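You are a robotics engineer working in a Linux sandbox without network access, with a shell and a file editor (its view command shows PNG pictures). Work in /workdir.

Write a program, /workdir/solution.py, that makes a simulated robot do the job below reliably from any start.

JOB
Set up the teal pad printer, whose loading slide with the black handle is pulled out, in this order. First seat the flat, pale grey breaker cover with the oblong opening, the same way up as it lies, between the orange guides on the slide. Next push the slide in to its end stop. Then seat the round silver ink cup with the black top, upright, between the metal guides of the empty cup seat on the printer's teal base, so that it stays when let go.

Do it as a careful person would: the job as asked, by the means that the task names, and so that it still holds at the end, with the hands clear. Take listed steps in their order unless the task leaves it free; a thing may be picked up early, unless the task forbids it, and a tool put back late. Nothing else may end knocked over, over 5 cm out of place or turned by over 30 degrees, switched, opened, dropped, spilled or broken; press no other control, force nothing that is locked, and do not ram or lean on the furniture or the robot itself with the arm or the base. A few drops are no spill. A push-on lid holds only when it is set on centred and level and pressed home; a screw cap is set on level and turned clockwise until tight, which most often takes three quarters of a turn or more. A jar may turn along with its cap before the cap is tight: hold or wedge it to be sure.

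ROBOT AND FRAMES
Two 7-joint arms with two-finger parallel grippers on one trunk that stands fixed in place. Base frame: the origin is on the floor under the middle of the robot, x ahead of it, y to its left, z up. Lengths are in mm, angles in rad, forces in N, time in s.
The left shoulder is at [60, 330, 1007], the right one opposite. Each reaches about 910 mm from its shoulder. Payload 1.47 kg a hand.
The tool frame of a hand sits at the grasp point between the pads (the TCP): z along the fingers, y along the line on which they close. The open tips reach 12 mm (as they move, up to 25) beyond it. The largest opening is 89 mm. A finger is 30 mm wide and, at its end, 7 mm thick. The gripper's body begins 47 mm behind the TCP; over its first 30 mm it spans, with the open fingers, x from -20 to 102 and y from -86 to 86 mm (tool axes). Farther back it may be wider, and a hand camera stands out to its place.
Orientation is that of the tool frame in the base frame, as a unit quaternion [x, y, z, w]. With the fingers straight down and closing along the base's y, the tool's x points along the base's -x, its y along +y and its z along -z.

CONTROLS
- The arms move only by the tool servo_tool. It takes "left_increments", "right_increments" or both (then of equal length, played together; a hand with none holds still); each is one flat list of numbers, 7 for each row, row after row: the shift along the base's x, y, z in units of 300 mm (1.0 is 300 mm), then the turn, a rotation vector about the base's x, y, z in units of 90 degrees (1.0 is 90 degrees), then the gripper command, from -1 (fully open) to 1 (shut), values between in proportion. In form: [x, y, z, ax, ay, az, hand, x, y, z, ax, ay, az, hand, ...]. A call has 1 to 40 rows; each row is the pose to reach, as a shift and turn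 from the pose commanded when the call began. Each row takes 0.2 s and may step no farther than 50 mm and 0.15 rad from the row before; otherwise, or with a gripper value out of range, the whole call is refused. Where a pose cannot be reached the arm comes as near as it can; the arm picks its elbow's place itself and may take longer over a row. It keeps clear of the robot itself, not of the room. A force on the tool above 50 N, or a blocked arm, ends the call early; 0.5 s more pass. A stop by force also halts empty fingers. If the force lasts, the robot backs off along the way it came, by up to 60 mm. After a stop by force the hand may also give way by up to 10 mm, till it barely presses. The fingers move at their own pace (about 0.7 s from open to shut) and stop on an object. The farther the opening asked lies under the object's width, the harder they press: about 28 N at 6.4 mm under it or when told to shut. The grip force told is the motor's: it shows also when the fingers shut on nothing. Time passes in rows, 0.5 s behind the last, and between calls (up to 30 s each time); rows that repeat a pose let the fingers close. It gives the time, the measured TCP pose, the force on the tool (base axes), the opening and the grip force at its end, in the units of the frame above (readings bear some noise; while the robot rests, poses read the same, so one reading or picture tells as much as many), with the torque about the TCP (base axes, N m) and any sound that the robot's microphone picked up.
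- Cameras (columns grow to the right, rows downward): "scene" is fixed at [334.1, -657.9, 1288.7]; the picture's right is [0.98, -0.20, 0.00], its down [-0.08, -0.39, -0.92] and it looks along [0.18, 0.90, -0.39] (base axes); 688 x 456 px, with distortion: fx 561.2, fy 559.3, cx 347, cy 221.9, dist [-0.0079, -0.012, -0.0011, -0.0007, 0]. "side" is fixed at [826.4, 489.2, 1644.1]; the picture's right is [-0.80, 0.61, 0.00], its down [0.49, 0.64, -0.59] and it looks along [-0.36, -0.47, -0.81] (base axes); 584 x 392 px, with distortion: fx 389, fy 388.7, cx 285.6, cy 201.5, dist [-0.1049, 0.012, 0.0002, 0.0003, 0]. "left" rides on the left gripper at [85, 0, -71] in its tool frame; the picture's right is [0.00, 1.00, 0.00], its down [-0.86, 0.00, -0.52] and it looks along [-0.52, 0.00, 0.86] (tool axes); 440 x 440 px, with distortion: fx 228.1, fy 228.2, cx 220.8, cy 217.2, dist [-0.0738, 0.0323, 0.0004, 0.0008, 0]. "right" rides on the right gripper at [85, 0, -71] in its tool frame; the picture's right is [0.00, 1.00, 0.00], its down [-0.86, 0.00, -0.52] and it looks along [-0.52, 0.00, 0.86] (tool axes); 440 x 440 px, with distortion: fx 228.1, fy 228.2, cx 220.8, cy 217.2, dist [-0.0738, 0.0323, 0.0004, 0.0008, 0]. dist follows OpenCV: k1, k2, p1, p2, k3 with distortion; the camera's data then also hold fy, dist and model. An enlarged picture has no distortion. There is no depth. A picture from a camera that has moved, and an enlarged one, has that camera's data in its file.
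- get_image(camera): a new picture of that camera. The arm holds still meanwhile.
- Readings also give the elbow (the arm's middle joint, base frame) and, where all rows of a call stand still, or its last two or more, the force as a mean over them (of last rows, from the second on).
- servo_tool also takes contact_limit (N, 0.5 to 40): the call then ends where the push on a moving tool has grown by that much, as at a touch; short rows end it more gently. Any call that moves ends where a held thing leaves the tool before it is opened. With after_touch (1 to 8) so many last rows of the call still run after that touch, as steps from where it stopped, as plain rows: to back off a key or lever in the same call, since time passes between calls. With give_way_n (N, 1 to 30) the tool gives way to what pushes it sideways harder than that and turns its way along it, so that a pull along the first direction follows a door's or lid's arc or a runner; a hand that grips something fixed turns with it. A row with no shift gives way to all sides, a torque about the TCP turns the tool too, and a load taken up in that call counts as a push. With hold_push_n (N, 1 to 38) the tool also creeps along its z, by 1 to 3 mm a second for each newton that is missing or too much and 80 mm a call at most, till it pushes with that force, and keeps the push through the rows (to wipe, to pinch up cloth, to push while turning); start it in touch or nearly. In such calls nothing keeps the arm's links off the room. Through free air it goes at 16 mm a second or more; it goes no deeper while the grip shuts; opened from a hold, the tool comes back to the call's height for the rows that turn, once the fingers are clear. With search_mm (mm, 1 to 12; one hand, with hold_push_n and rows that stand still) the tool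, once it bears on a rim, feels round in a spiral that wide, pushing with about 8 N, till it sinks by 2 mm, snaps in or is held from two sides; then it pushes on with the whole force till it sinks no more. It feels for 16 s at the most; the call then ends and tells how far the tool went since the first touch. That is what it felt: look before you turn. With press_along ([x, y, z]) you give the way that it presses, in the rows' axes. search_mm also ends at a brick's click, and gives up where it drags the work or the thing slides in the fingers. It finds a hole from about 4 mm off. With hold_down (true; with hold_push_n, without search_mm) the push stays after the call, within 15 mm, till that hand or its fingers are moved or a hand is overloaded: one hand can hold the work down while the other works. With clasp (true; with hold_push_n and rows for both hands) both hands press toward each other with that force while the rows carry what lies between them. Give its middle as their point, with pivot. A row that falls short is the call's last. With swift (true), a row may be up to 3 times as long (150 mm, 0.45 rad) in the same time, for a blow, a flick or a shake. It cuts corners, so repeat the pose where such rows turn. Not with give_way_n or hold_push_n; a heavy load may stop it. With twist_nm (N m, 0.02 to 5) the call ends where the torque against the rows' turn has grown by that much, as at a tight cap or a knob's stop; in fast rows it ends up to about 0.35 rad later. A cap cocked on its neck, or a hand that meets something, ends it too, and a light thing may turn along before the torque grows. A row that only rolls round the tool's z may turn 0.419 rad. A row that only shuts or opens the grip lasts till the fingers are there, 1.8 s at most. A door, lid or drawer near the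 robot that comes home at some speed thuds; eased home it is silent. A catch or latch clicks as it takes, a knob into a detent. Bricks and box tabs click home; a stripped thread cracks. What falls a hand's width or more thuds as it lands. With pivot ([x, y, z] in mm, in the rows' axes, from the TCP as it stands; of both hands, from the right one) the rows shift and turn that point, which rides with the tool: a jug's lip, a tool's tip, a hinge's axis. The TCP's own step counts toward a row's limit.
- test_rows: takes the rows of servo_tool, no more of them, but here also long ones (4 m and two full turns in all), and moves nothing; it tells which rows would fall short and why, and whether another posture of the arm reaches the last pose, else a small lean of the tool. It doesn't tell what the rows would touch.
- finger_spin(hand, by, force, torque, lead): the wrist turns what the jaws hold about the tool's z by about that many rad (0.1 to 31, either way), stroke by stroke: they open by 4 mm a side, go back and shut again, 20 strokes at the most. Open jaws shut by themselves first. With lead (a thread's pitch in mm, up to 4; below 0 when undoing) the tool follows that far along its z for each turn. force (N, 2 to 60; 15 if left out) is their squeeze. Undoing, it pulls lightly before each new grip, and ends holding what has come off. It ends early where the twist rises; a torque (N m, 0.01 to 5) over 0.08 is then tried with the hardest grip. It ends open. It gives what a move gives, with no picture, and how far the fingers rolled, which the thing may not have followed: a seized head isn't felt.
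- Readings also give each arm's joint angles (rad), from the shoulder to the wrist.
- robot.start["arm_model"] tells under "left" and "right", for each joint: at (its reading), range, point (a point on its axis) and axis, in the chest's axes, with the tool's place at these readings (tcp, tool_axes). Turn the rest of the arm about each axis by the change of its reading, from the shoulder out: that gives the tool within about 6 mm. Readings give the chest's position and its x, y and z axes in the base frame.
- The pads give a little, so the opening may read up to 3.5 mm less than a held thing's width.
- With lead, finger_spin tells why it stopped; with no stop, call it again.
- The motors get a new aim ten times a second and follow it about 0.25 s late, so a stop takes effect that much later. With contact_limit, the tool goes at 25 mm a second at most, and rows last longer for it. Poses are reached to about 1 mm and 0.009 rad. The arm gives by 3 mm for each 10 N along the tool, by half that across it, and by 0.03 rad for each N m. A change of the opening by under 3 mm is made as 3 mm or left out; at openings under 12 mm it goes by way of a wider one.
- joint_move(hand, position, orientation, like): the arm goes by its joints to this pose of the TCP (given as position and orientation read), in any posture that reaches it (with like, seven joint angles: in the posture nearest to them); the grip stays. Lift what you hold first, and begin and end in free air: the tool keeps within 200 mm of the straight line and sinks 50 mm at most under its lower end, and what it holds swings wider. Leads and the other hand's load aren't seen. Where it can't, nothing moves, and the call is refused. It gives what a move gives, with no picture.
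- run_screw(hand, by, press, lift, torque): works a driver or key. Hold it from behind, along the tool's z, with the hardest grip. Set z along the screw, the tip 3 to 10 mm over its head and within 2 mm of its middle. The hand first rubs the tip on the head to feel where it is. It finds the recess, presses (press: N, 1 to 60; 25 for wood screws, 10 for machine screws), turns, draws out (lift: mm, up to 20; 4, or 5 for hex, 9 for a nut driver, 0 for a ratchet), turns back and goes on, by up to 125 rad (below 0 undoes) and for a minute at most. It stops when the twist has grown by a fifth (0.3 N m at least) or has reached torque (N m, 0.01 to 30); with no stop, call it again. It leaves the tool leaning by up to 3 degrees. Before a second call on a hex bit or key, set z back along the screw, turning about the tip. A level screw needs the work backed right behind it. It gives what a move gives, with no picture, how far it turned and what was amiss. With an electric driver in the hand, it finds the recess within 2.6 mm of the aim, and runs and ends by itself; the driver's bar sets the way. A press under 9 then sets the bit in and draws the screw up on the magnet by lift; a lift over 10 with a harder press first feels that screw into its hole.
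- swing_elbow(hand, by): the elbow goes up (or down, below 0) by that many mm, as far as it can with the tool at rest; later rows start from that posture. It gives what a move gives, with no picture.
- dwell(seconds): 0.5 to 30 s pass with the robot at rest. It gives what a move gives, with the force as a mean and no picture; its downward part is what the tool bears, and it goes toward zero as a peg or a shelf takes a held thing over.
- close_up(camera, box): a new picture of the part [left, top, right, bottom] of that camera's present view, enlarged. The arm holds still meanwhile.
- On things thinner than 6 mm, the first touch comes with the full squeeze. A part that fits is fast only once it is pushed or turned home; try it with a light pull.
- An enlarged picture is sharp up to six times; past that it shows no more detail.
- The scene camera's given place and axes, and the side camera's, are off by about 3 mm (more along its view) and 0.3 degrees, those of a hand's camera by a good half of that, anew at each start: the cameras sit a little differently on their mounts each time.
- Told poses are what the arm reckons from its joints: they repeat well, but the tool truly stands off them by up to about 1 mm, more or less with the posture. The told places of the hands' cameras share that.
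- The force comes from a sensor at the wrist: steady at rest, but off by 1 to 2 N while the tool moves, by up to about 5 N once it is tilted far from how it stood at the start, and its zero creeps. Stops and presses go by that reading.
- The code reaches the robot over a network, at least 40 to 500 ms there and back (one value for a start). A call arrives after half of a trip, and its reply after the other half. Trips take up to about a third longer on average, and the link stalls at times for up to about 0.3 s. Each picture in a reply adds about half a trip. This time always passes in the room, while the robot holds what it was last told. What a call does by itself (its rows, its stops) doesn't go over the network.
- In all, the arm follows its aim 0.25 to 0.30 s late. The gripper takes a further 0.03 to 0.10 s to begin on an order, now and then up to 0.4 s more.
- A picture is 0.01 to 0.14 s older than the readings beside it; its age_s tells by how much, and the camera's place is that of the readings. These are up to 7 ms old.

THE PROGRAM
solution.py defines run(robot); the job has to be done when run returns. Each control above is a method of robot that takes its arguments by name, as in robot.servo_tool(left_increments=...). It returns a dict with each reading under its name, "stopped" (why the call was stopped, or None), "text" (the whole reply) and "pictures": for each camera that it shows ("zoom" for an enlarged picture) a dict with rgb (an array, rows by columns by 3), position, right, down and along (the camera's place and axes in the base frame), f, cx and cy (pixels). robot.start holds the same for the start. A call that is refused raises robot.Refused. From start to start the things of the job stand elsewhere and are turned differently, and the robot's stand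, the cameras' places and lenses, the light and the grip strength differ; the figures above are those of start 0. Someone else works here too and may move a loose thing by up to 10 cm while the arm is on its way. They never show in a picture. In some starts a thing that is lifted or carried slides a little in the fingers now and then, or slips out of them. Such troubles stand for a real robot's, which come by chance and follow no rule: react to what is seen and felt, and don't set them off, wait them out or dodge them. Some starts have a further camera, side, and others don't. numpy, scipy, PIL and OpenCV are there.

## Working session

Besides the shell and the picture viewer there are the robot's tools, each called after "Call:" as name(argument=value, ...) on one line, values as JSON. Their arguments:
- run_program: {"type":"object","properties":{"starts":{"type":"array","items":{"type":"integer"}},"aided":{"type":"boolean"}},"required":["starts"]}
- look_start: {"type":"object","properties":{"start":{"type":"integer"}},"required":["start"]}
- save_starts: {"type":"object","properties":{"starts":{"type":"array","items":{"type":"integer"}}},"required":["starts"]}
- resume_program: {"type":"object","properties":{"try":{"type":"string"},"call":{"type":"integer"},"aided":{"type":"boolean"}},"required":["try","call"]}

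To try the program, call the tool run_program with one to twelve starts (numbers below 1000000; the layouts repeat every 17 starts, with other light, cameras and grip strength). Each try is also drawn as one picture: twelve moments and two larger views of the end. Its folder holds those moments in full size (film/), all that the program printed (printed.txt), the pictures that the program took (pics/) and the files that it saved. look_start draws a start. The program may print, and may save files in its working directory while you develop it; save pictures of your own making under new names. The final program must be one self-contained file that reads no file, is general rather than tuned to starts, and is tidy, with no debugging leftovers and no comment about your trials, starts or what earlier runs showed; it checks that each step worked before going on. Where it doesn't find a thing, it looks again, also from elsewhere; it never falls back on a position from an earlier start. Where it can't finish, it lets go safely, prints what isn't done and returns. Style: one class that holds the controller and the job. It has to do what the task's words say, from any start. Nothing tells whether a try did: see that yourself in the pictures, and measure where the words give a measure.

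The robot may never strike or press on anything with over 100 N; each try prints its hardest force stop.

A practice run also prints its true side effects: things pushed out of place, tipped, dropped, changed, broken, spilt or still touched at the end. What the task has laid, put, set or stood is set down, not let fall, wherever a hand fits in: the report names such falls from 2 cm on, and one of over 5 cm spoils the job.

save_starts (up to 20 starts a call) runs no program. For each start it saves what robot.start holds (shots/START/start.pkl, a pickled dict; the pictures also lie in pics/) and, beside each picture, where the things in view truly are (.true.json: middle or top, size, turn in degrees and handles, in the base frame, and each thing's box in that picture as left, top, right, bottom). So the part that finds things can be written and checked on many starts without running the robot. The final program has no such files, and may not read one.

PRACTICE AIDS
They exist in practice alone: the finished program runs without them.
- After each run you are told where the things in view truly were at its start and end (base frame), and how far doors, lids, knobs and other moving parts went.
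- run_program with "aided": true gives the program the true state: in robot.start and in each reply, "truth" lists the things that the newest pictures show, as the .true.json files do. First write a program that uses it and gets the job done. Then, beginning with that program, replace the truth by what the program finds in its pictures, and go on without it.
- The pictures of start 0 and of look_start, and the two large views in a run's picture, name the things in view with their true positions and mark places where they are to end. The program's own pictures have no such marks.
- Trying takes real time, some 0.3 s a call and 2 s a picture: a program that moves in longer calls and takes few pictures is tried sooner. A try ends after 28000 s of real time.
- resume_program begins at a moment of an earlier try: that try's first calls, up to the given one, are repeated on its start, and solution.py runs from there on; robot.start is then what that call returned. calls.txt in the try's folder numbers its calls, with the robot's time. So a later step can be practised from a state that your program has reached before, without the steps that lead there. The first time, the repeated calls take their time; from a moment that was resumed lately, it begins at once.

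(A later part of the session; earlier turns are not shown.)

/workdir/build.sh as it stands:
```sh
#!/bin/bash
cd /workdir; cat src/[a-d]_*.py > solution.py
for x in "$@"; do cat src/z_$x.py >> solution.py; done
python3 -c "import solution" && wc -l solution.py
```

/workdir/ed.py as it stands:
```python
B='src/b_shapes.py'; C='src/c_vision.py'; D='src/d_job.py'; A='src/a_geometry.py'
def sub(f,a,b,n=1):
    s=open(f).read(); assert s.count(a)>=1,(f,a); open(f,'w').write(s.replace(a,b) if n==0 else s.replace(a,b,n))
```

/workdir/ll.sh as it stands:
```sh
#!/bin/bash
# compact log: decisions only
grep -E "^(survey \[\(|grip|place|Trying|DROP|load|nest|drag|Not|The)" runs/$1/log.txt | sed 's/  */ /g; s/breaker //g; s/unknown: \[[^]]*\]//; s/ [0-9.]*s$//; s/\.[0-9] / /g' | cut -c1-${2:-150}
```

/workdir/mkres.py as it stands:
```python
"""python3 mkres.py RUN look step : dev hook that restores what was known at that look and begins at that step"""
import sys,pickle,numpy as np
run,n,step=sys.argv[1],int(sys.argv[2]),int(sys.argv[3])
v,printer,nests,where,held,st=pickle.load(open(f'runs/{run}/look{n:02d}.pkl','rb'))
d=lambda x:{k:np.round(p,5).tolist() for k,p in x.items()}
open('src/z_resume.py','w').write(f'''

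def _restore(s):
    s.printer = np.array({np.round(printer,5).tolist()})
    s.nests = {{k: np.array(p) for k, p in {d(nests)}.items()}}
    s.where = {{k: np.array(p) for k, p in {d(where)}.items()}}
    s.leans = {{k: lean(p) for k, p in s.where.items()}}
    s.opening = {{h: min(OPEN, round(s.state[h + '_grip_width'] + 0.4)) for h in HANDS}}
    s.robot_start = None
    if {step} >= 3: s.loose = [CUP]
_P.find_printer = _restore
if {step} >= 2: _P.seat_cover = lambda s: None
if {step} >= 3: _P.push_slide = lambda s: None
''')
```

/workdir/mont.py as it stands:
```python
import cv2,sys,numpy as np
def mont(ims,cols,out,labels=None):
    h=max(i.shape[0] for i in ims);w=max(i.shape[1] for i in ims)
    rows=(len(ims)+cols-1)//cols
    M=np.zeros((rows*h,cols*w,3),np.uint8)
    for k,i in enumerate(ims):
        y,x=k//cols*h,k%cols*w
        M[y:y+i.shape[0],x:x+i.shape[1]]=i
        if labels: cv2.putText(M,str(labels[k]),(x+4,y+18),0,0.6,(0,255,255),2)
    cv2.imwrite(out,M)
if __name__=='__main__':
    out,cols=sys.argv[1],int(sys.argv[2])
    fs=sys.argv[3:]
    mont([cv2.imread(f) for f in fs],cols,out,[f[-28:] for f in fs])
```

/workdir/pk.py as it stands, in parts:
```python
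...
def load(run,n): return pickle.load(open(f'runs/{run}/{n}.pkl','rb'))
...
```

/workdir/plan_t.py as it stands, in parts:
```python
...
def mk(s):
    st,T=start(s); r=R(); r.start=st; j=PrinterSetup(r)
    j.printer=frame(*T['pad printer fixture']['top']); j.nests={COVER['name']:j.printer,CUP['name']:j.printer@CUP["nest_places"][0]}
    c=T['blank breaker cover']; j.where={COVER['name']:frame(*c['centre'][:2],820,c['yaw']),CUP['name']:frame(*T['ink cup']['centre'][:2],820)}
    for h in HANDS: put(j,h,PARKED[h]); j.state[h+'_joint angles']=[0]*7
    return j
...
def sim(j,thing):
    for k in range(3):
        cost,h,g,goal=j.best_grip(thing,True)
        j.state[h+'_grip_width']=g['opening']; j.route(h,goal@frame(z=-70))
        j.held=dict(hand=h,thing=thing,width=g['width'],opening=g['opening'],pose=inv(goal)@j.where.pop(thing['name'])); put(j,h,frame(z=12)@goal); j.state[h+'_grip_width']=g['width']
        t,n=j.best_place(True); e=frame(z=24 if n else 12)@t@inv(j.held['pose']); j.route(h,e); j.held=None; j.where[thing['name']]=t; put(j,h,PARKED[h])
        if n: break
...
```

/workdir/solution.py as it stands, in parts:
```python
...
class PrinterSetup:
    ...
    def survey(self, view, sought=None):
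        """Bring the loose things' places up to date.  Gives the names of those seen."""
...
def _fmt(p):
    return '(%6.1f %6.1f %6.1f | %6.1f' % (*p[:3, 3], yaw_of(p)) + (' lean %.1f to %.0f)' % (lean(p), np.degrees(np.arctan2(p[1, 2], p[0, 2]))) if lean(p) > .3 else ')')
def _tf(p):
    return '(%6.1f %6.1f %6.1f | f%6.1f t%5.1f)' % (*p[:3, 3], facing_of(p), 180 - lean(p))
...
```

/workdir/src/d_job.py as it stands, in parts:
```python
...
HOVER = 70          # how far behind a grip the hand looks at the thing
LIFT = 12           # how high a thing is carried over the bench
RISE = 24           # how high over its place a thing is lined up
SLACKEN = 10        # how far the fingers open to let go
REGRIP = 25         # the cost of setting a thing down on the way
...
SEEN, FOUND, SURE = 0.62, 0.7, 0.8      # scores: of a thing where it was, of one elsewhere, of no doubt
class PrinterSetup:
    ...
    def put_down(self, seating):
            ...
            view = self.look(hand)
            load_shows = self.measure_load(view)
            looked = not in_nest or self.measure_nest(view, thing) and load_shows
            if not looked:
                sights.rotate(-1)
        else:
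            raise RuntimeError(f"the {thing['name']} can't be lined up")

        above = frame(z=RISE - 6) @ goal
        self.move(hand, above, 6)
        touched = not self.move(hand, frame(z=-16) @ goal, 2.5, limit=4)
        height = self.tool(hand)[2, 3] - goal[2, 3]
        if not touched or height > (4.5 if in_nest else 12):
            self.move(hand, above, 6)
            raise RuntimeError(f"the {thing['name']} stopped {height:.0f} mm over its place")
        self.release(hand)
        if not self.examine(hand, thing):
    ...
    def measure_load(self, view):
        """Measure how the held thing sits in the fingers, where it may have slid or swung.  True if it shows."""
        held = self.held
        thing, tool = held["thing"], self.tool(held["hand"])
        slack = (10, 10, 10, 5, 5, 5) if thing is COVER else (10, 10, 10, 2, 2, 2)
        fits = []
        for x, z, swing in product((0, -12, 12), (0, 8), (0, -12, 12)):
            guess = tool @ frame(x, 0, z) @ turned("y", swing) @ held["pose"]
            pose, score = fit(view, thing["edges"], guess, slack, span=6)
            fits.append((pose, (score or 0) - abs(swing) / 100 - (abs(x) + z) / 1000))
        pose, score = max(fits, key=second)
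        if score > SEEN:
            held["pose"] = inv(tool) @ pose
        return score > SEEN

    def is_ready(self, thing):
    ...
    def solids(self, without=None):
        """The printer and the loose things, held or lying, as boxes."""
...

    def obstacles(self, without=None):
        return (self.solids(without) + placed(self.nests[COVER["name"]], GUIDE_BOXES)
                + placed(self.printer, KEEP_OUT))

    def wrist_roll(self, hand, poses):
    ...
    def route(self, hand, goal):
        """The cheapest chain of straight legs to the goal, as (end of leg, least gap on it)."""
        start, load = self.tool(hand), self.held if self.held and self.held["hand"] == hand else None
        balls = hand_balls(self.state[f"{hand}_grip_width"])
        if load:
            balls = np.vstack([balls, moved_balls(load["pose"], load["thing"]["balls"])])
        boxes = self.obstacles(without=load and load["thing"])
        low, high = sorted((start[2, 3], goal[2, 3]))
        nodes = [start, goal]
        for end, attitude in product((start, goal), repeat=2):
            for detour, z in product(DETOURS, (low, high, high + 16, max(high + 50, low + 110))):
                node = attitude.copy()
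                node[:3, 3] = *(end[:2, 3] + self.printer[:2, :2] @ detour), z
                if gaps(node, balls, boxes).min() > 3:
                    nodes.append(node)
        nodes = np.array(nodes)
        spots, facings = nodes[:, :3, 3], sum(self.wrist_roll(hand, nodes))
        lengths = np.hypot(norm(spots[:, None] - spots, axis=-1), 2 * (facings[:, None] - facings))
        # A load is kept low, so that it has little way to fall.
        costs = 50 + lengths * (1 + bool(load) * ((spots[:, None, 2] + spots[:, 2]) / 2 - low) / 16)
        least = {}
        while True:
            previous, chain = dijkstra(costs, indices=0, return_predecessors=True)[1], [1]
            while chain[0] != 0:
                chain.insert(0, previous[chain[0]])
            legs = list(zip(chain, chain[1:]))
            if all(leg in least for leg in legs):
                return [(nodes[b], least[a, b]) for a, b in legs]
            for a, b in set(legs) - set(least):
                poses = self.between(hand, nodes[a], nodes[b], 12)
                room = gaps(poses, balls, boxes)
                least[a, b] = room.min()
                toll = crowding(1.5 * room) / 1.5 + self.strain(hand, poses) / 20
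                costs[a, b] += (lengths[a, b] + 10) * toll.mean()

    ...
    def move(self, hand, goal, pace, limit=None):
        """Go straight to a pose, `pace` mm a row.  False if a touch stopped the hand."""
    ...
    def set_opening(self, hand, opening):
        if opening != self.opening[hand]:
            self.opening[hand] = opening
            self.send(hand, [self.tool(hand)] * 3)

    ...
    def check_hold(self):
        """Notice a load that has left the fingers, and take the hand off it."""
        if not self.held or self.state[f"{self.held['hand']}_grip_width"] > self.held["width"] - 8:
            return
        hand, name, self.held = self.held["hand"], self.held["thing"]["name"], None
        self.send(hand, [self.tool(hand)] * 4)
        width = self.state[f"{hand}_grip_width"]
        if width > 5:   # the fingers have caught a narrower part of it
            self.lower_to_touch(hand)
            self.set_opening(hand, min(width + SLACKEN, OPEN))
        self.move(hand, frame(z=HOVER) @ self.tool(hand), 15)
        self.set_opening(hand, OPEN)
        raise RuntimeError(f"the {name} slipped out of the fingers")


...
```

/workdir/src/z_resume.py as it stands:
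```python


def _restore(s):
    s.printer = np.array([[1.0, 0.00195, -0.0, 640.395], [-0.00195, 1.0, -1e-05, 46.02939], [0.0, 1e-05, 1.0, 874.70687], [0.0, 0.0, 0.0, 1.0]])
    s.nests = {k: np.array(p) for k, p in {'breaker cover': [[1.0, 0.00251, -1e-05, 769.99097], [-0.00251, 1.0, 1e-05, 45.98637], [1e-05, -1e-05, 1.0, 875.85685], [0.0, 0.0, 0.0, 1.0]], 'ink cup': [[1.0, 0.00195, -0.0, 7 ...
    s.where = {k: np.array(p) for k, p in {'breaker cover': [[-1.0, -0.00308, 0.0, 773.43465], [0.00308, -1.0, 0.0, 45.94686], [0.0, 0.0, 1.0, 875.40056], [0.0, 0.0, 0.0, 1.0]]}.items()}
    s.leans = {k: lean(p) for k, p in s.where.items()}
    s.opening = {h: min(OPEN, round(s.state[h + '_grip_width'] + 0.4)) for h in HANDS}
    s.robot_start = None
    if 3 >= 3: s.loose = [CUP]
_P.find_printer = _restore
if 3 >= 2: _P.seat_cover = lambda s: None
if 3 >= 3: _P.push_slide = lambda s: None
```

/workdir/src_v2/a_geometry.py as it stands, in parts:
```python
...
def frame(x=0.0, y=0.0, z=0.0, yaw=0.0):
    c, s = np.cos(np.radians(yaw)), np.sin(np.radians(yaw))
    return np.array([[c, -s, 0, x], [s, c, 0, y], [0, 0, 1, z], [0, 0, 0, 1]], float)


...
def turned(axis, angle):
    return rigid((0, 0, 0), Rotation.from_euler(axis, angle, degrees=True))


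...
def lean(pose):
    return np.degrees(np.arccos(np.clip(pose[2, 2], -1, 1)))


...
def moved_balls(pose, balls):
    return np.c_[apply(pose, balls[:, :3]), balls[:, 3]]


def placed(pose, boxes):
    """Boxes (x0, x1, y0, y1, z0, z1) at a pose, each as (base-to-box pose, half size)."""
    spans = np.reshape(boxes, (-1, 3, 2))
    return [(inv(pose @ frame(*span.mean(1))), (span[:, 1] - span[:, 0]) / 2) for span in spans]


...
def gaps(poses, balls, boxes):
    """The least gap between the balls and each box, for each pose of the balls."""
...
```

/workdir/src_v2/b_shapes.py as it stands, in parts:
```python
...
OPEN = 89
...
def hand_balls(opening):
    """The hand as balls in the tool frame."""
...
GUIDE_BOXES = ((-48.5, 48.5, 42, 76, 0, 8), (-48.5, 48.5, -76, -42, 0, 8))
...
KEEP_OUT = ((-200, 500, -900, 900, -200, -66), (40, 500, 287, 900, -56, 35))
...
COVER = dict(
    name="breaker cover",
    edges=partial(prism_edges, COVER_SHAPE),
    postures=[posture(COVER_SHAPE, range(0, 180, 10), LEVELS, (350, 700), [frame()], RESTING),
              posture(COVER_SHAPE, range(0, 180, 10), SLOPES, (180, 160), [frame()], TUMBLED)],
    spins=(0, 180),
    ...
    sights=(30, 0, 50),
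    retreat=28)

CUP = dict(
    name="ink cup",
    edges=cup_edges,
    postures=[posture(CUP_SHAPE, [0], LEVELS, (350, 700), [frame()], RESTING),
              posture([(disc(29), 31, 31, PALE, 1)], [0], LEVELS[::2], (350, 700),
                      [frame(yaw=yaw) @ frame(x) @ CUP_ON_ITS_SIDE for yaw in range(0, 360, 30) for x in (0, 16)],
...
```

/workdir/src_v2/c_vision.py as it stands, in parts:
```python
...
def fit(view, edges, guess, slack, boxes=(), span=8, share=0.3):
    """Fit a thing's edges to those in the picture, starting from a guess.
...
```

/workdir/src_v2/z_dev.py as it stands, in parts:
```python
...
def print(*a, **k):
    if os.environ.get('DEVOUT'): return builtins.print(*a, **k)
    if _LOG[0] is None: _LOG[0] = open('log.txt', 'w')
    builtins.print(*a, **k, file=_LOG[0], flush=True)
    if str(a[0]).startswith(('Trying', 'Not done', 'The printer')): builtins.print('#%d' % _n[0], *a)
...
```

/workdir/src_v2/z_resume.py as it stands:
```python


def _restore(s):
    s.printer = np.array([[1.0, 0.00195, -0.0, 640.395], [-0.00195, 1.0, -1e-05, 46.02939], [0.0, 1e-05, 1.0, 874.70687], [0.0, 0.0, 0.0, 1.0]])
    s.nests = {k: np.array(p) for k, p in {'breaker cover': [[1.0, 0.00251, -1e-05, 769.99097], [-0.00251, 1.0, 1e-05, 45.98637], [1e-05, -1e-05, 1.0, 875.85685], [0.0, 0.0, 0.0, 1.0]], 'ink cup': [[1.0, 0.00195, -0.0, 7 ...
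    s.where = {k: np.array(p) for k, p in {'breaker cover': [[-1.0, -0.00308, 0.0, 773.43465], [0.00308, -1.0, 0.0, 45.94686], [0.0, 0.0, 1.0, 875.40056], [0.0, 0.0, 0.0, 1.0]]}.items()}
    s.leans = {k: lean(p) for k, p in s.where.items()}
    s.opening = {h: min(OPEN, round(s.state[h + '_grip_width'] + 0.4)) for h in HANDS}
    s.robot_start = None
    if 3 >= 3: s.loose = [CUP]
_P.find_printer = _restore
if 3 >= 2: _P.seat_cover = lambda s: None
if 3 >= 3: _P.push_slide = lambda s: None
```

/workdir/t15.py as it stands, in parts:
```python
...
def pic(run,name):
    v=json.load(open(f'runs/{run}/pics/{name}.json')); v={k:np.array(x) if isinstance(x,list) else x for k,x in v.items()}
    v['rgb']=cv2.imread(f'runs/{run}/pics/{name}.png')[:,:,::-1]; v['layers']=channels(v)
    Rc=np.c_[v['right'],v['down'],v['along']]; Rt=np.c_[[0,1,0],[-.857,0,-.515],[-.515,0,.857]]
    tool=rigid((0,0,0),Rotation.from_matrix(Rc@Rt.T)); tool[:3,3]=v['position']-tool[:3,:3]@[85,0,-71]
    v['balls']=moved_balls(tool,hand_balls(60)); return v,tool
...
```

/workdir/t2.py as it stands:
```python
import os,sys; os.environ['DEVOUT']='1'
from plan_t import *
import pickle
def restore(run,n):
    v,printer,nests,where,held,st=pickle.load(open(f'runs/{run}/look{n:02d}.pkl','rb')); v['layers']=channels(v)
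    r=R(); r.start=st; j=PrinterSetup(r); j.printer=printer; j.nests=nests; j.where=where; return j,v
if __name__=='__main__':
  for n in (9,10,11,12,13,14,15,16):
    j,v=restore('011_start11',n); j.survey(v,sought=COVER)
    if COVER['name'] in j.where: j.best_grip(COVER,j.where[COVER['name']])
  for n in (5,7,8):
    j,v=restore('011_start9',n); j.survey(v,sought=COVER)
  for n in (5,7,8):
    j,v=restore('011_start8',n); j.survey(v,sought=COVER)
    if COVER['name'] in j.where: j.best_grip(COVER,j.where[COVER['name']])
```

View /workdir/v/a.png

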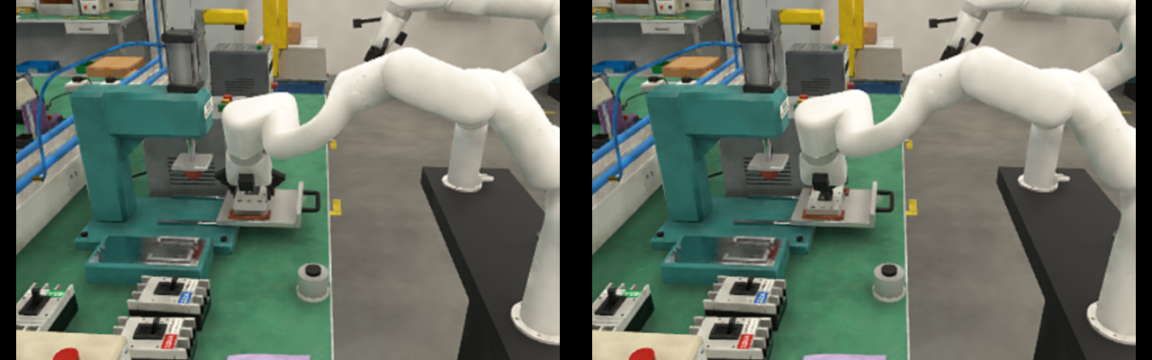

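```bash
cd /workdir && python3 - <<'EOF'
from ed import *
sub(B,'    retreat=28)','    retreat=42)')
sub(D,'''RISE = 24           # how high over its place a thing is lined up
''','''RISE = 30           # how high over its place a thing is lined up
SAG = 10            # the extra room left under a load, which may slide down in the fingers
''')
sub(D,'above = frame(z=RISE - 6) @ goal','above = frame(z=RISE - SAG) @ goal')
sub(D,'''    def obstacles(self, without=None):
        return (self.solids(without) + placed(self.nests[COVER["name"]], GUIDE_BOXES)
                + placed(self.printer, KEEP_OUT))
''','''    def obstacles(self, without=None, taller=0):
        boxes = self.solids(without) + placed(self.nests[COVER["name"]], GUIDE_BOXES)
        return ([(frame(z=-taller / 2) @ to_box, half + (0, 0, taller / 2)) for to_box, half in boxes]
                + placed(self.printer, KEEP_OUT))
''')
sub(D,'''        balls = hand_balls(self.state[f"{hand}_grip_width"])
        if load:
            balls = np.vstack([balls, moved_balls(load["pose"], load["thing"]["balls"])])
        boxes = self.obstacles(without=load and load["thing"])
        low, high''','''        parts = [(hand_balls(self.state[f"{hand}_grip_width"]), self.obstacles(without=load and load["thing"]))]
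        if load:
            parts.append((moved_balls(load["pose"], load["thing"]["balls"]), self.obstacles(load["thing"], SAG)))

        def room_at(poses):
            return np.min([gaps(poses, balls, boxes) for balls, boxes in parts], 0)

        low, high''')
sub(D,'if gaps(node, balls, boxes).min() > 3:','if room_at(node).min() > 3:')
sub(D,'room = gaps(poses, balls, boxes)\n                least','room = room_at(poses)\n                least')
sub(D,'''        slack = (10, 10, 10, 5, 5, 5) if thing is COVER else (10, 10, 10, 2, 2, 2)
        fits = []
        for x, z, swing in product((0, -12, 12), (0, 8), (0, -12, 12)):
            guess = tool @ frame(x, 0, z) @ turned("y", swing) @ held["pose"]
            pose, score = fit(view, thing["edges"], guess, slack, span=6)
            fits.append((pose, (score or 0) - abs(swing) / 100 - (abs(x) + z) / 1000))
        pose, score = max(fits, key=second)
        if score > SEEN:
            held["pose"] = inv(tool) @ pose
        return score > SEEN
''','''        slight, wide = ((0, -12, 12), 5 if thing is COVER else 2, 0.01), (range(-90, 91, 15), 8, 0.0005)
        for swings, play, doubt in (slight, wide):
            fits = []
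            for x, z, swing in product((0, -12, 12), (0, 8, 16), swings):
                guess = tool @ frame(x, 0, z) @ turned("y", swing) @ held["pose"]
                pose, score = fit(view, thing["edges"], guess, (10, 10, 10, play, play, play), span=6)
                fits.append((pose, (score or 0) - doubt * abs(swing) - (abs(x) + z) / 1000))
            pose, score = max(fits, key=second)
            if score > SEEN:
                held["pose"] = inv(tool) @ pose
                self.leans[thing["name"]] = max(self.leans[thing["name"]], lean(pose))
                return True
        return False
''')
EOF
./build.sh dev && cat > t14.py <<'EOF'
from plan_t import *
for s in (1,3,4,7,13):
    print('-----',s); j=mk(s); j.leans={COVER['name']:0,CUP['name']:0}
    sim(j,COVER); j.nests[COVER['name']]=j.where[COVER['name']]=j.printer@frame(130); sim(j,CUP)
EOF
python3 t14.py 2>&1 | grep -A1 -E "^(place|---)" | grep -E "^(route|---)" | sed "s/  */ /g; s/\.[0-9] / /g; s/ t [0-9.]*)//g; s/[(')]//g" | cut -c1-170
python3 mkres.py 030_start75 19 3 && sed -i "s/^    s.robot_start = None/    s.leans[CUP['name']] = 0; s.opening['left'] = 0; s.held = dict(hand='left', thing=CUP, width=59.2, pose=frame(1, 0, 0) @ inv(hand_frame(0, 0, 38, 0, 30)), tries=0)/" src/z_resume.py && ./build.sh dev resume
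```

```text
1175 solution.py
----- 1
route right [ 580 -146 853 | f 90, 22] 0.1s
route left [ 580 -71 940 | f -90, 21,  642 98 974 | f -90, 12,  690 98 924 | f -90, 6] 3.9s
route left [ 705 300 932 | f -0, 22,  782 300 948 | f -0, 20,  830 300 932 | f -0, 14] 0.7s
----- 3
route right [ 510 -183 856 | f 32, 12,  530 -184 856 | f 90, 22] 0.7s
route right [ 530 -150 924 | f 90, 22,  530 -80 974 | f 90, 18,  640 39 940 | f 90, 12,  640 39 924 | f 90, 6] 4.1s
route left [ 655 250 932 | f -30, 22,  732 250 948 | f -30, 20,  780 250 932 | f -30, 14] 0.9s
----- 4
route right [ 580 -150 856 | f 90, 22] 0.1s
route left [ 580 -71 940 | f -90, 21,  642 98 974 | f -90, 12,  690 98 924 | f -90, 6] 3.9s
route left [ 782 300 948 | f -0, 14,  830 300 932 | f -0, 14] 0.6s
----- 7
route right [ 543 -179 940 | f 36, 22,  592 -10 974 | f 90, 20,  640 -10 924 | f 90, 6] 2.8s
route left [ 732 200 948 | f 15, 14,  780 200 932 | f 15, 14] 0.6s
----- 13
route right [ 521 -106 856 | f 90, 22,  521 -106 940 | f 90, 22,  592 89 974 | f 90, 16,  640 89 924 | f 90, 6] 2.7s
route left [ 655 300 870 | f -0, 16,  655 300 932 | f -0, 16,  732 300 948 | f -0, 20,  780 300 932 | f -0, 14] 0.8s
1188 solution.py
```

Call:
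resume_program(try="029_start75", call=73)

```text
start 75: the program ran to its end; ended at 367 s after 57 calls; force stops 0; side effects: none; picture: runs/031_start75/film.png
truly, at the start (base frame, mm): blank breaker cover middle [547.0, -177.0, 830.0], turned 126.0 degrees; pad printer fixture top [640.0, -5.0, 876.0], turned -90.0 degrees; pad printer loading slide middle [605.0, -5.0, 872.0], slid to 130.0 (shut 0.0, open 130.0); ink cup middle [486.0, 224.0, 848.0], turned -66.0 degrees; ink cup seat top [780.0, 200.0, 870.0], turned -90.0 degrees; thirty-two amp unmarked breaker handle middle [741.0, 309.0, 893.0], turned to -18.0 degrees (shut -18.0, open 18.0); pad printer power switch middle [675.0, -146.0, 905.0], turned to 0.0 degrees (shut 0.0, open 90.0); lens cloth middle [554.0, 498.0, 821.0], its own corners [[476.0, 561.0, 824.0], [491.0, 424.0, 821.0], [628.0, 436.0, 824.0], [613.0, 573.0, 821.0]], 100% lying open; pad printer print button middle [681.0, -234.0, 905.0], slid to -0.0 (shut 0.0, open 2.0); pad printer printing pad middle [770.0, 30.0, 1000.0], slid to -0.0 (shut 0.0, open 70.0); unmarked circuit breaker middle [750.0, 309.0, 852.0], turned -92.0 degrees; hundred twenty-five amp unmarked breaker handle middle [741.0, 419.0, 893.0], turned to -18.0 degrees (shut -18.0, open 18.0)
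truly, at the end (base frame, mm): blank breaker cover middle [769.0, -6.0, 886.0], turned -178.0 degrees; pad printer fixture top [770.0, -5.0, 876.0], turned -90.0 degrees; pad printer loading slide middle [735.0, -5.0, 872.0], slid to -0.0 (shut 0.0, open 130.0); ink cup middle [780.0, 199.0, 898.0], turned -133.0 degrees; ink cup seat top [780.0, 200.0, 870.0], turned -90.0 degrees; lens cloth middle [554.0, 498.0, 821.0], its own corners [[476.0, 561.0, 824.0], [491.0, 424.0, 821.0], [628.0, 436.0, 824.0], [613.0, 573.0, 821.0]], 100% lying open; pad printer print button middle [681.0, -234.0, 905.0], slid to -0.0 (shut 0.0, open 2.0); pad printer power switch middle [675.0, -146.0, 905.0], turned to 0.0 degrees (shut 0.0, open 90.0); thirty-two amp unmarked breaker handle middle [741.0, 309.0, 893.0], turned to -18.0 degrees (shut -18.0, open 18.0); hundred twenty-five amp unmarked breaker handle middle [741.0, 419.0, 893.0], turned to -18.0 degrees (shut -18.0, open 18.0)
truly, parts that move: pad printer loading slide slides from 0 (shut) to 130 (open) mm: 130 at the start, -0 to 130 on the way, -0 at the end; thirty-two amp unmarked breaker handle turns from -18 (shut) to 18 (open) degrees: -18 at the start, -18 to -18 on the way, -18 at the end; pad printer power switch turns from 0 (shut) to 90 (open) degrees: 0 at the start, 0 to 0 on the way, 0 at the end; pad printer print button slides from 0 (shut) to 2 (open) mm: -0 at the start, -0 to -0 on the way, -0 at the end; pad printer printing pad slides from 0 (shut) to 70 (open) mm: -0 at the start, -0 to -0 on the way, -0 at the end; hundred twenty-five amp unmarked breaker handle turns from -18 (shut) to 18 (open) degrees: -18 at the start, -18 to -18 on the way, -18 at the end
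#39 Trying to seat the ink cup: the ink cup slipped out of the fingers
#57 The printer is set up.
```

```bash
cd /workdir && ./ll.sh 031_start75 125 | head -30; grep -B1 "left the tool" runs/031_start75/log.txt | sed 's/  */ /g; s/ J \[[^]]*\]//' | cut -c1-130 | head -3
```

```text
place ( 780 201 866 | 15.2) True
load ( 749 193 908 | 14 lean 78 to 15) in tool [-39 -1. 7.5] K[23 | 68 68 68 68 47 37]
nest True ( 780 200 867 | -0.2) S[84 84]
place ( 530 208 849 | 90 lean 94 to -90) False
load ( 529 208 880 | 91 lean 93 to -90) in tool [-39 -1 6.7] K[80 | 80 80 80 43 41 40]
place ( 530 208 849 | 90 lean 94 to -90) False
survey [('ink cup', '( 530 205 851 | 91 lean 94 to -90)', 94.5)]  K[77 28 12 - 10 - 0 - -]
grip 105 left ( -6 0 38 | f -0 t 55.0) ( 530 167 854 | f -90 t 39.5)
survey [('ink cup', '( 530 208 852 | 92 lean 95 to -89)', 95.1)]  K[81]
grip 99 left ( -6 0 38 | f -0 t 55.0) ( 531 170 854 | f -89 t 40.1)
survey [('ink cup', '( 531 208 851 | 92 lean 94 to -90)', 94.1)]  K[87]
place ( 530 184 816 | -74.8) False
load ( 531 183 846 | -74.5) in tool [-26 -1. 28.5] K[100 | 100 100 100 100 100 100]
place ( 530 184 816 | -74.8) False
survey [('ink cup', '( 529 183 818 | -74.9)', 0.5)]  K[100]
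grip 4 left ( 0 0 38 | f -0 t 30.0) ( 529 183 856 | f -74 t 30.0)
survey [('ink cup', '( 529 185 817 | -74.9)', 0.1)]  K[100]
grip 1 left ( 0 0 38 | f -0 t 30.0) ( 529 185 855 | f -74 t 30.0)
survey [('ink cup', '( 529 185 817 | -74.9)', 0.1)]  K[94]
place ( 780 200 867 | -60.2) True
Trying to seat the ink cup: the ink cup slipped out of the fingers
survey [('ink cup', '( 611 191 817 | 0.2)', 0.9)]  K[93 20 11 21 26 10 - 10]
grip 17 left ( 0 0 38 | f -0 t 30.0) ( 611 191 855 | f -29 t 30.0)
survey [('ink cup', '( 612 192 817 | 0.2)', 0.2)]  K[100]
grip 11 left ( 0 0 38 | f -0 t 30.0) ( 612 192 855 | f -29 t 30.0)
survey [('ink cup', '( 611 192 816 | 0.2)', 0.1)]  K[95]
place ( 780 200 867 | -0.2) True
load ( 779 201 895 | -0 lean 0 to 63) in tool [-20 -0 32. ] K[75 | 75 73 73 73 69 69]
nest True ( 781 199 867 | 0.2) S[90 90]
place ( 781 199 867 | 0.2) True
route left [('( 732.7 200.4 952.1 | f -60.1 t 30.0)', 15), ('( 780.7 200.5 936.1 | f -60.1 t 30.0)', 21)] 0.5s
 #36 315.1s l n13 ( 625.1 191.2 913.3 | f -68.3 t 30.0) err 114.8 0.143 w5.2 F [0.7, 0.9, 0.6] e1255 stopped in row 6 (left hand):
```

```bash
cd /workdir && python3 mkres.py 030_start75 19 3 && ./build.sh dev resume
```

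```text
1188 solution.py
```

Call:
resume_program(try="029_start75", call=107)

```text
start 75: the program ran to its end; ended at 310 s after 17 calls; force stops 0; side effects: none; picture: runs/032_start75/film.png
truly, at the start (base frame, mm): blank breaker cover middle [547.0, -177.0, 830.0], turned 126.0 degrees; pad printer fixture top [640.0, -5.0, 876.0], turned -90.0 degrees; pad printer loading slide middle [605.0, -5.0, 872.0], slid to 130.0 (shut 0.0, open 130.0); ink cup middle [486.0, 224.0, 848.0], turned -66.0 degrees; ink cup seat top [780.0, 200.0, 870.0], turned -90.0 degrees; thirty-two amp unmarked breaker handle middle [741.0, 309.0, 893.0], turned to -18.0 degrees (shut -18.0, open 18.0); pad printer power switch middle [675.0, -146.0, 905.0], turned to 0.0 degrees (shut 0.0, open 90.0); lens cloth middle [554.0, 498.0, 821.0], its own corners [[476.0, 561.0, 824.0], [491.0, 424.0, 821.0], [628.0, 436.0, 824.0], [613.0, 573.0, 821.0]], 100% lying open; pad printer print button middle [681.0, -234.0, 905.0], slid to -0.0 (shut 0.0, open 2.0); pad printer printing pad middle [770.0, 30.0, 1000.0], slid to -0.0 (shut 0.0, open 70.0); unmarked circuit breaker middle [750.0, 309.0, 852.0], turned -92.0 degrees; hundred twenty-five amp unmarked breaker handle middle [741.0, 419.0, 893.0], turned to -18.0 degrees (shut -18.0, open 18.0)
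truly, at the end (base frame, mm): blank breaker cover middle [769.0, -6.0, 886.0], turned -178.0 degrees; pad printer loading slide middle [735.0, -5.0, 872.0], slid to -0.0 (shut 0.0, open 130.0); ink cup middle [781.0, 200.0, 898.0], turned -68.0 degrees; ink cup seat top [780.0, 200.0, 870.0], turned -90.0 degrees; lens cloth middle [554.0, 498.0, 821.0], its own corners [[476.0, 561.0, 824.0], [491.0, 424.0, 821.0], [628.0, 436.0, 824.0], [613.0, 573.0, 821.0]], 100% lying open; pad printer print button middle [681.0, -234.0, 905.0], slid to -0.0 (shut 0.0, open 2.0); pad printer power switch middle [675.0, -146.0, 905.0], turned to 0.0 degrees (shut 0.0, open 90.0); thirty-two amp unmarked breaker handle middle [741.0, 309.0, 893.0], turned to -18.0 degrees (shut -18.0, open 18.0); hundred twenty-five amp unmarked breaker handle middle [741.0, 419.0, 893.0], turned to -18.0 degrees (shut -18.0, open 18.0)
truly, parts that move: pad printer loading slide slides from 0 (shut) to 130 (open) mm: 130 at the start, -0 to 130 on the way, -0 at the end; thirty-two amp unmarked breaker handle turns from -18 (shut) to 18 (open) degrees: -18 at the start, -18 to -18 on the way, -18 at the end; pad printer power switch turns from 0 (shut) to 90 (open) degrees: 0 at the start, 0 to 0 on the way, 0 at the end; pad printer print button slides from 0 (shut) to 2 (open) mm: -0 at the start, -0 to -0 on the way, -0 at the end; pad printer printing pad slides from 0 (shut) to 70 (open) mm: -0 at the start, -0 to -0 on the way, -0 at the end; hundred twenty-five amp unmarked breaker handle turns from -18 (shut) to 18 (open) degrees: -18 at the start, -18 to -18 on the way, -18 at the end
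#17 The printer is set up.
```

```bash
cd /workdir && cat > t16.py <<'EOF'
import os; os.environ['DEVOUT']='1'
from t15 import *
from t2 import restore
import solution as S, io, contextlib
j,_=restore('030_start75',19); j.held=None; j.loose=[CUP]; j.leans={COVER['name']:0}
for n in '138 139 142 145 151 157 160 164 172 175 179 185 189 194'.split():
    v,tool=pic('029_start75',n+'_left'); v['balls']=moved_balls(tool,hand_balls(82)); j.where.pop(CUP['name'],None)
    with contextlib.redirect_stdout(io.StringIO()): j.survey(v,sought=CUP)
    p=j.where.get(CUP['name']); print(n,'tool',S._tf(tool),'cup',p is not None and S._fmt(p))
EOF
python3 t16.py | sed 's/  */ /g'; awk '$1>=107&&$1<=170{printf "%s:%s%s ", $1,$2,substr($4,1,1)}' runs/029_start75/calls.txt | head -c 100; sed -n '126,140p' runs/029_start75/calls.txt | tr '\n' ';'
```

```text
138 tool ( 482.6 172.0 923.0 | f 13.9 t 44.4) cup ( 510.0 180.2 852.7 | -169.5 lean 94.8 to 15)
139 tool ( 482.8 172.1 923.1 | f 14.0 t 44.9) cup ( 510.0 180.3 853.4 | -170.1 lean 95.7 to 15)
142 tool ( 578.6 197.8 918.3 | f 14.6 t 28.5) cup False
145 tool ( 544.2 188.5 854.7 | f 14.6 t 27.8) cup False
151 tool ( 529.4 229.5 878.9 | f 60.1 t 66.0) cup ( 534.6 239.6 880.4 | 178.9 lean 178.9 to -101)
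157 tool ( 499.6 179.9 879.7 | f 59.6 t 67.1) cup ( 532.5 236.1 818.2 | 0.2)
160 tool ( 507.2 193.2 905.4 | f 59.7 t 45.1) cup ( 531.9 235.2 817.9 | 0.2)
164 tool ( 531.5 234.4 855.1 | f 59.2 t 44.7) cup ( 531.8 235.3 817.5 | 0.2)
172 tool ( 729.8 200.0 1015.0 | f 15.0 t 44.9) cup ( 657.3 257.7 851.6 | -55.1 lean 94.4 to 127)
175 tool ( 578.5 343.2 887.5 | f -51.2 t 65.1) cup False
179 tool ( 624.8 296.6 857.4 | f -51.6 t 66.1) cup ( 658.4 256.2 852.5 | -55.5 lean 95.1 to 127)
185 tool ( 543.4 288.9 894.2 | f -46.4 t 23.9) cup False
189 tool ( 540.8 288.5 887.5 | f -45.9 t 24.9) cup False
194 tool ( 539.8 287.9 884.1 | f -45.9 t 25.8) cup False
107:264.9s 108:265.3g 109:266.1g 110:277.7s 111:278.2g 112:286.0s 113:290.7s 114:291.1g 115:293.4s 1126 329.0 s servo_tool;127 329.5 s get_image;128 334.2 s servo_tool;129 338.9 s servo_tool;130 339.4 s get_image;131 341.5 s servo_tool;132 343.5 s servo_tool;133 348.4 s servo_tool;134 350.1 s servo_tool;135 352.2 s servo_tool;136 354.4 s servo_tool;137 354.8 s get_image;138 364.8 s servo_tool;139 369.0 s servo_tool;140 369.4 s get_image;
```

```bash
cd /workdir && python3 - <<'EOF'
from ed import *
sub(D,'''        self.move(hand, frame(z=HOVER) @ self.tool(hand), 15)
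        self.set_opening(hand, OPEN)
''','''        with suppress(RuntimeError):    # an outstretched arm rises as far as it can
            self.move(hand, frame(z=HOVER) @ self.tool(hand), 15)
        self.set_opening(hand, OPEN)
''')
EOF
./build.sh dev
```

```text
1176 solution.py
```

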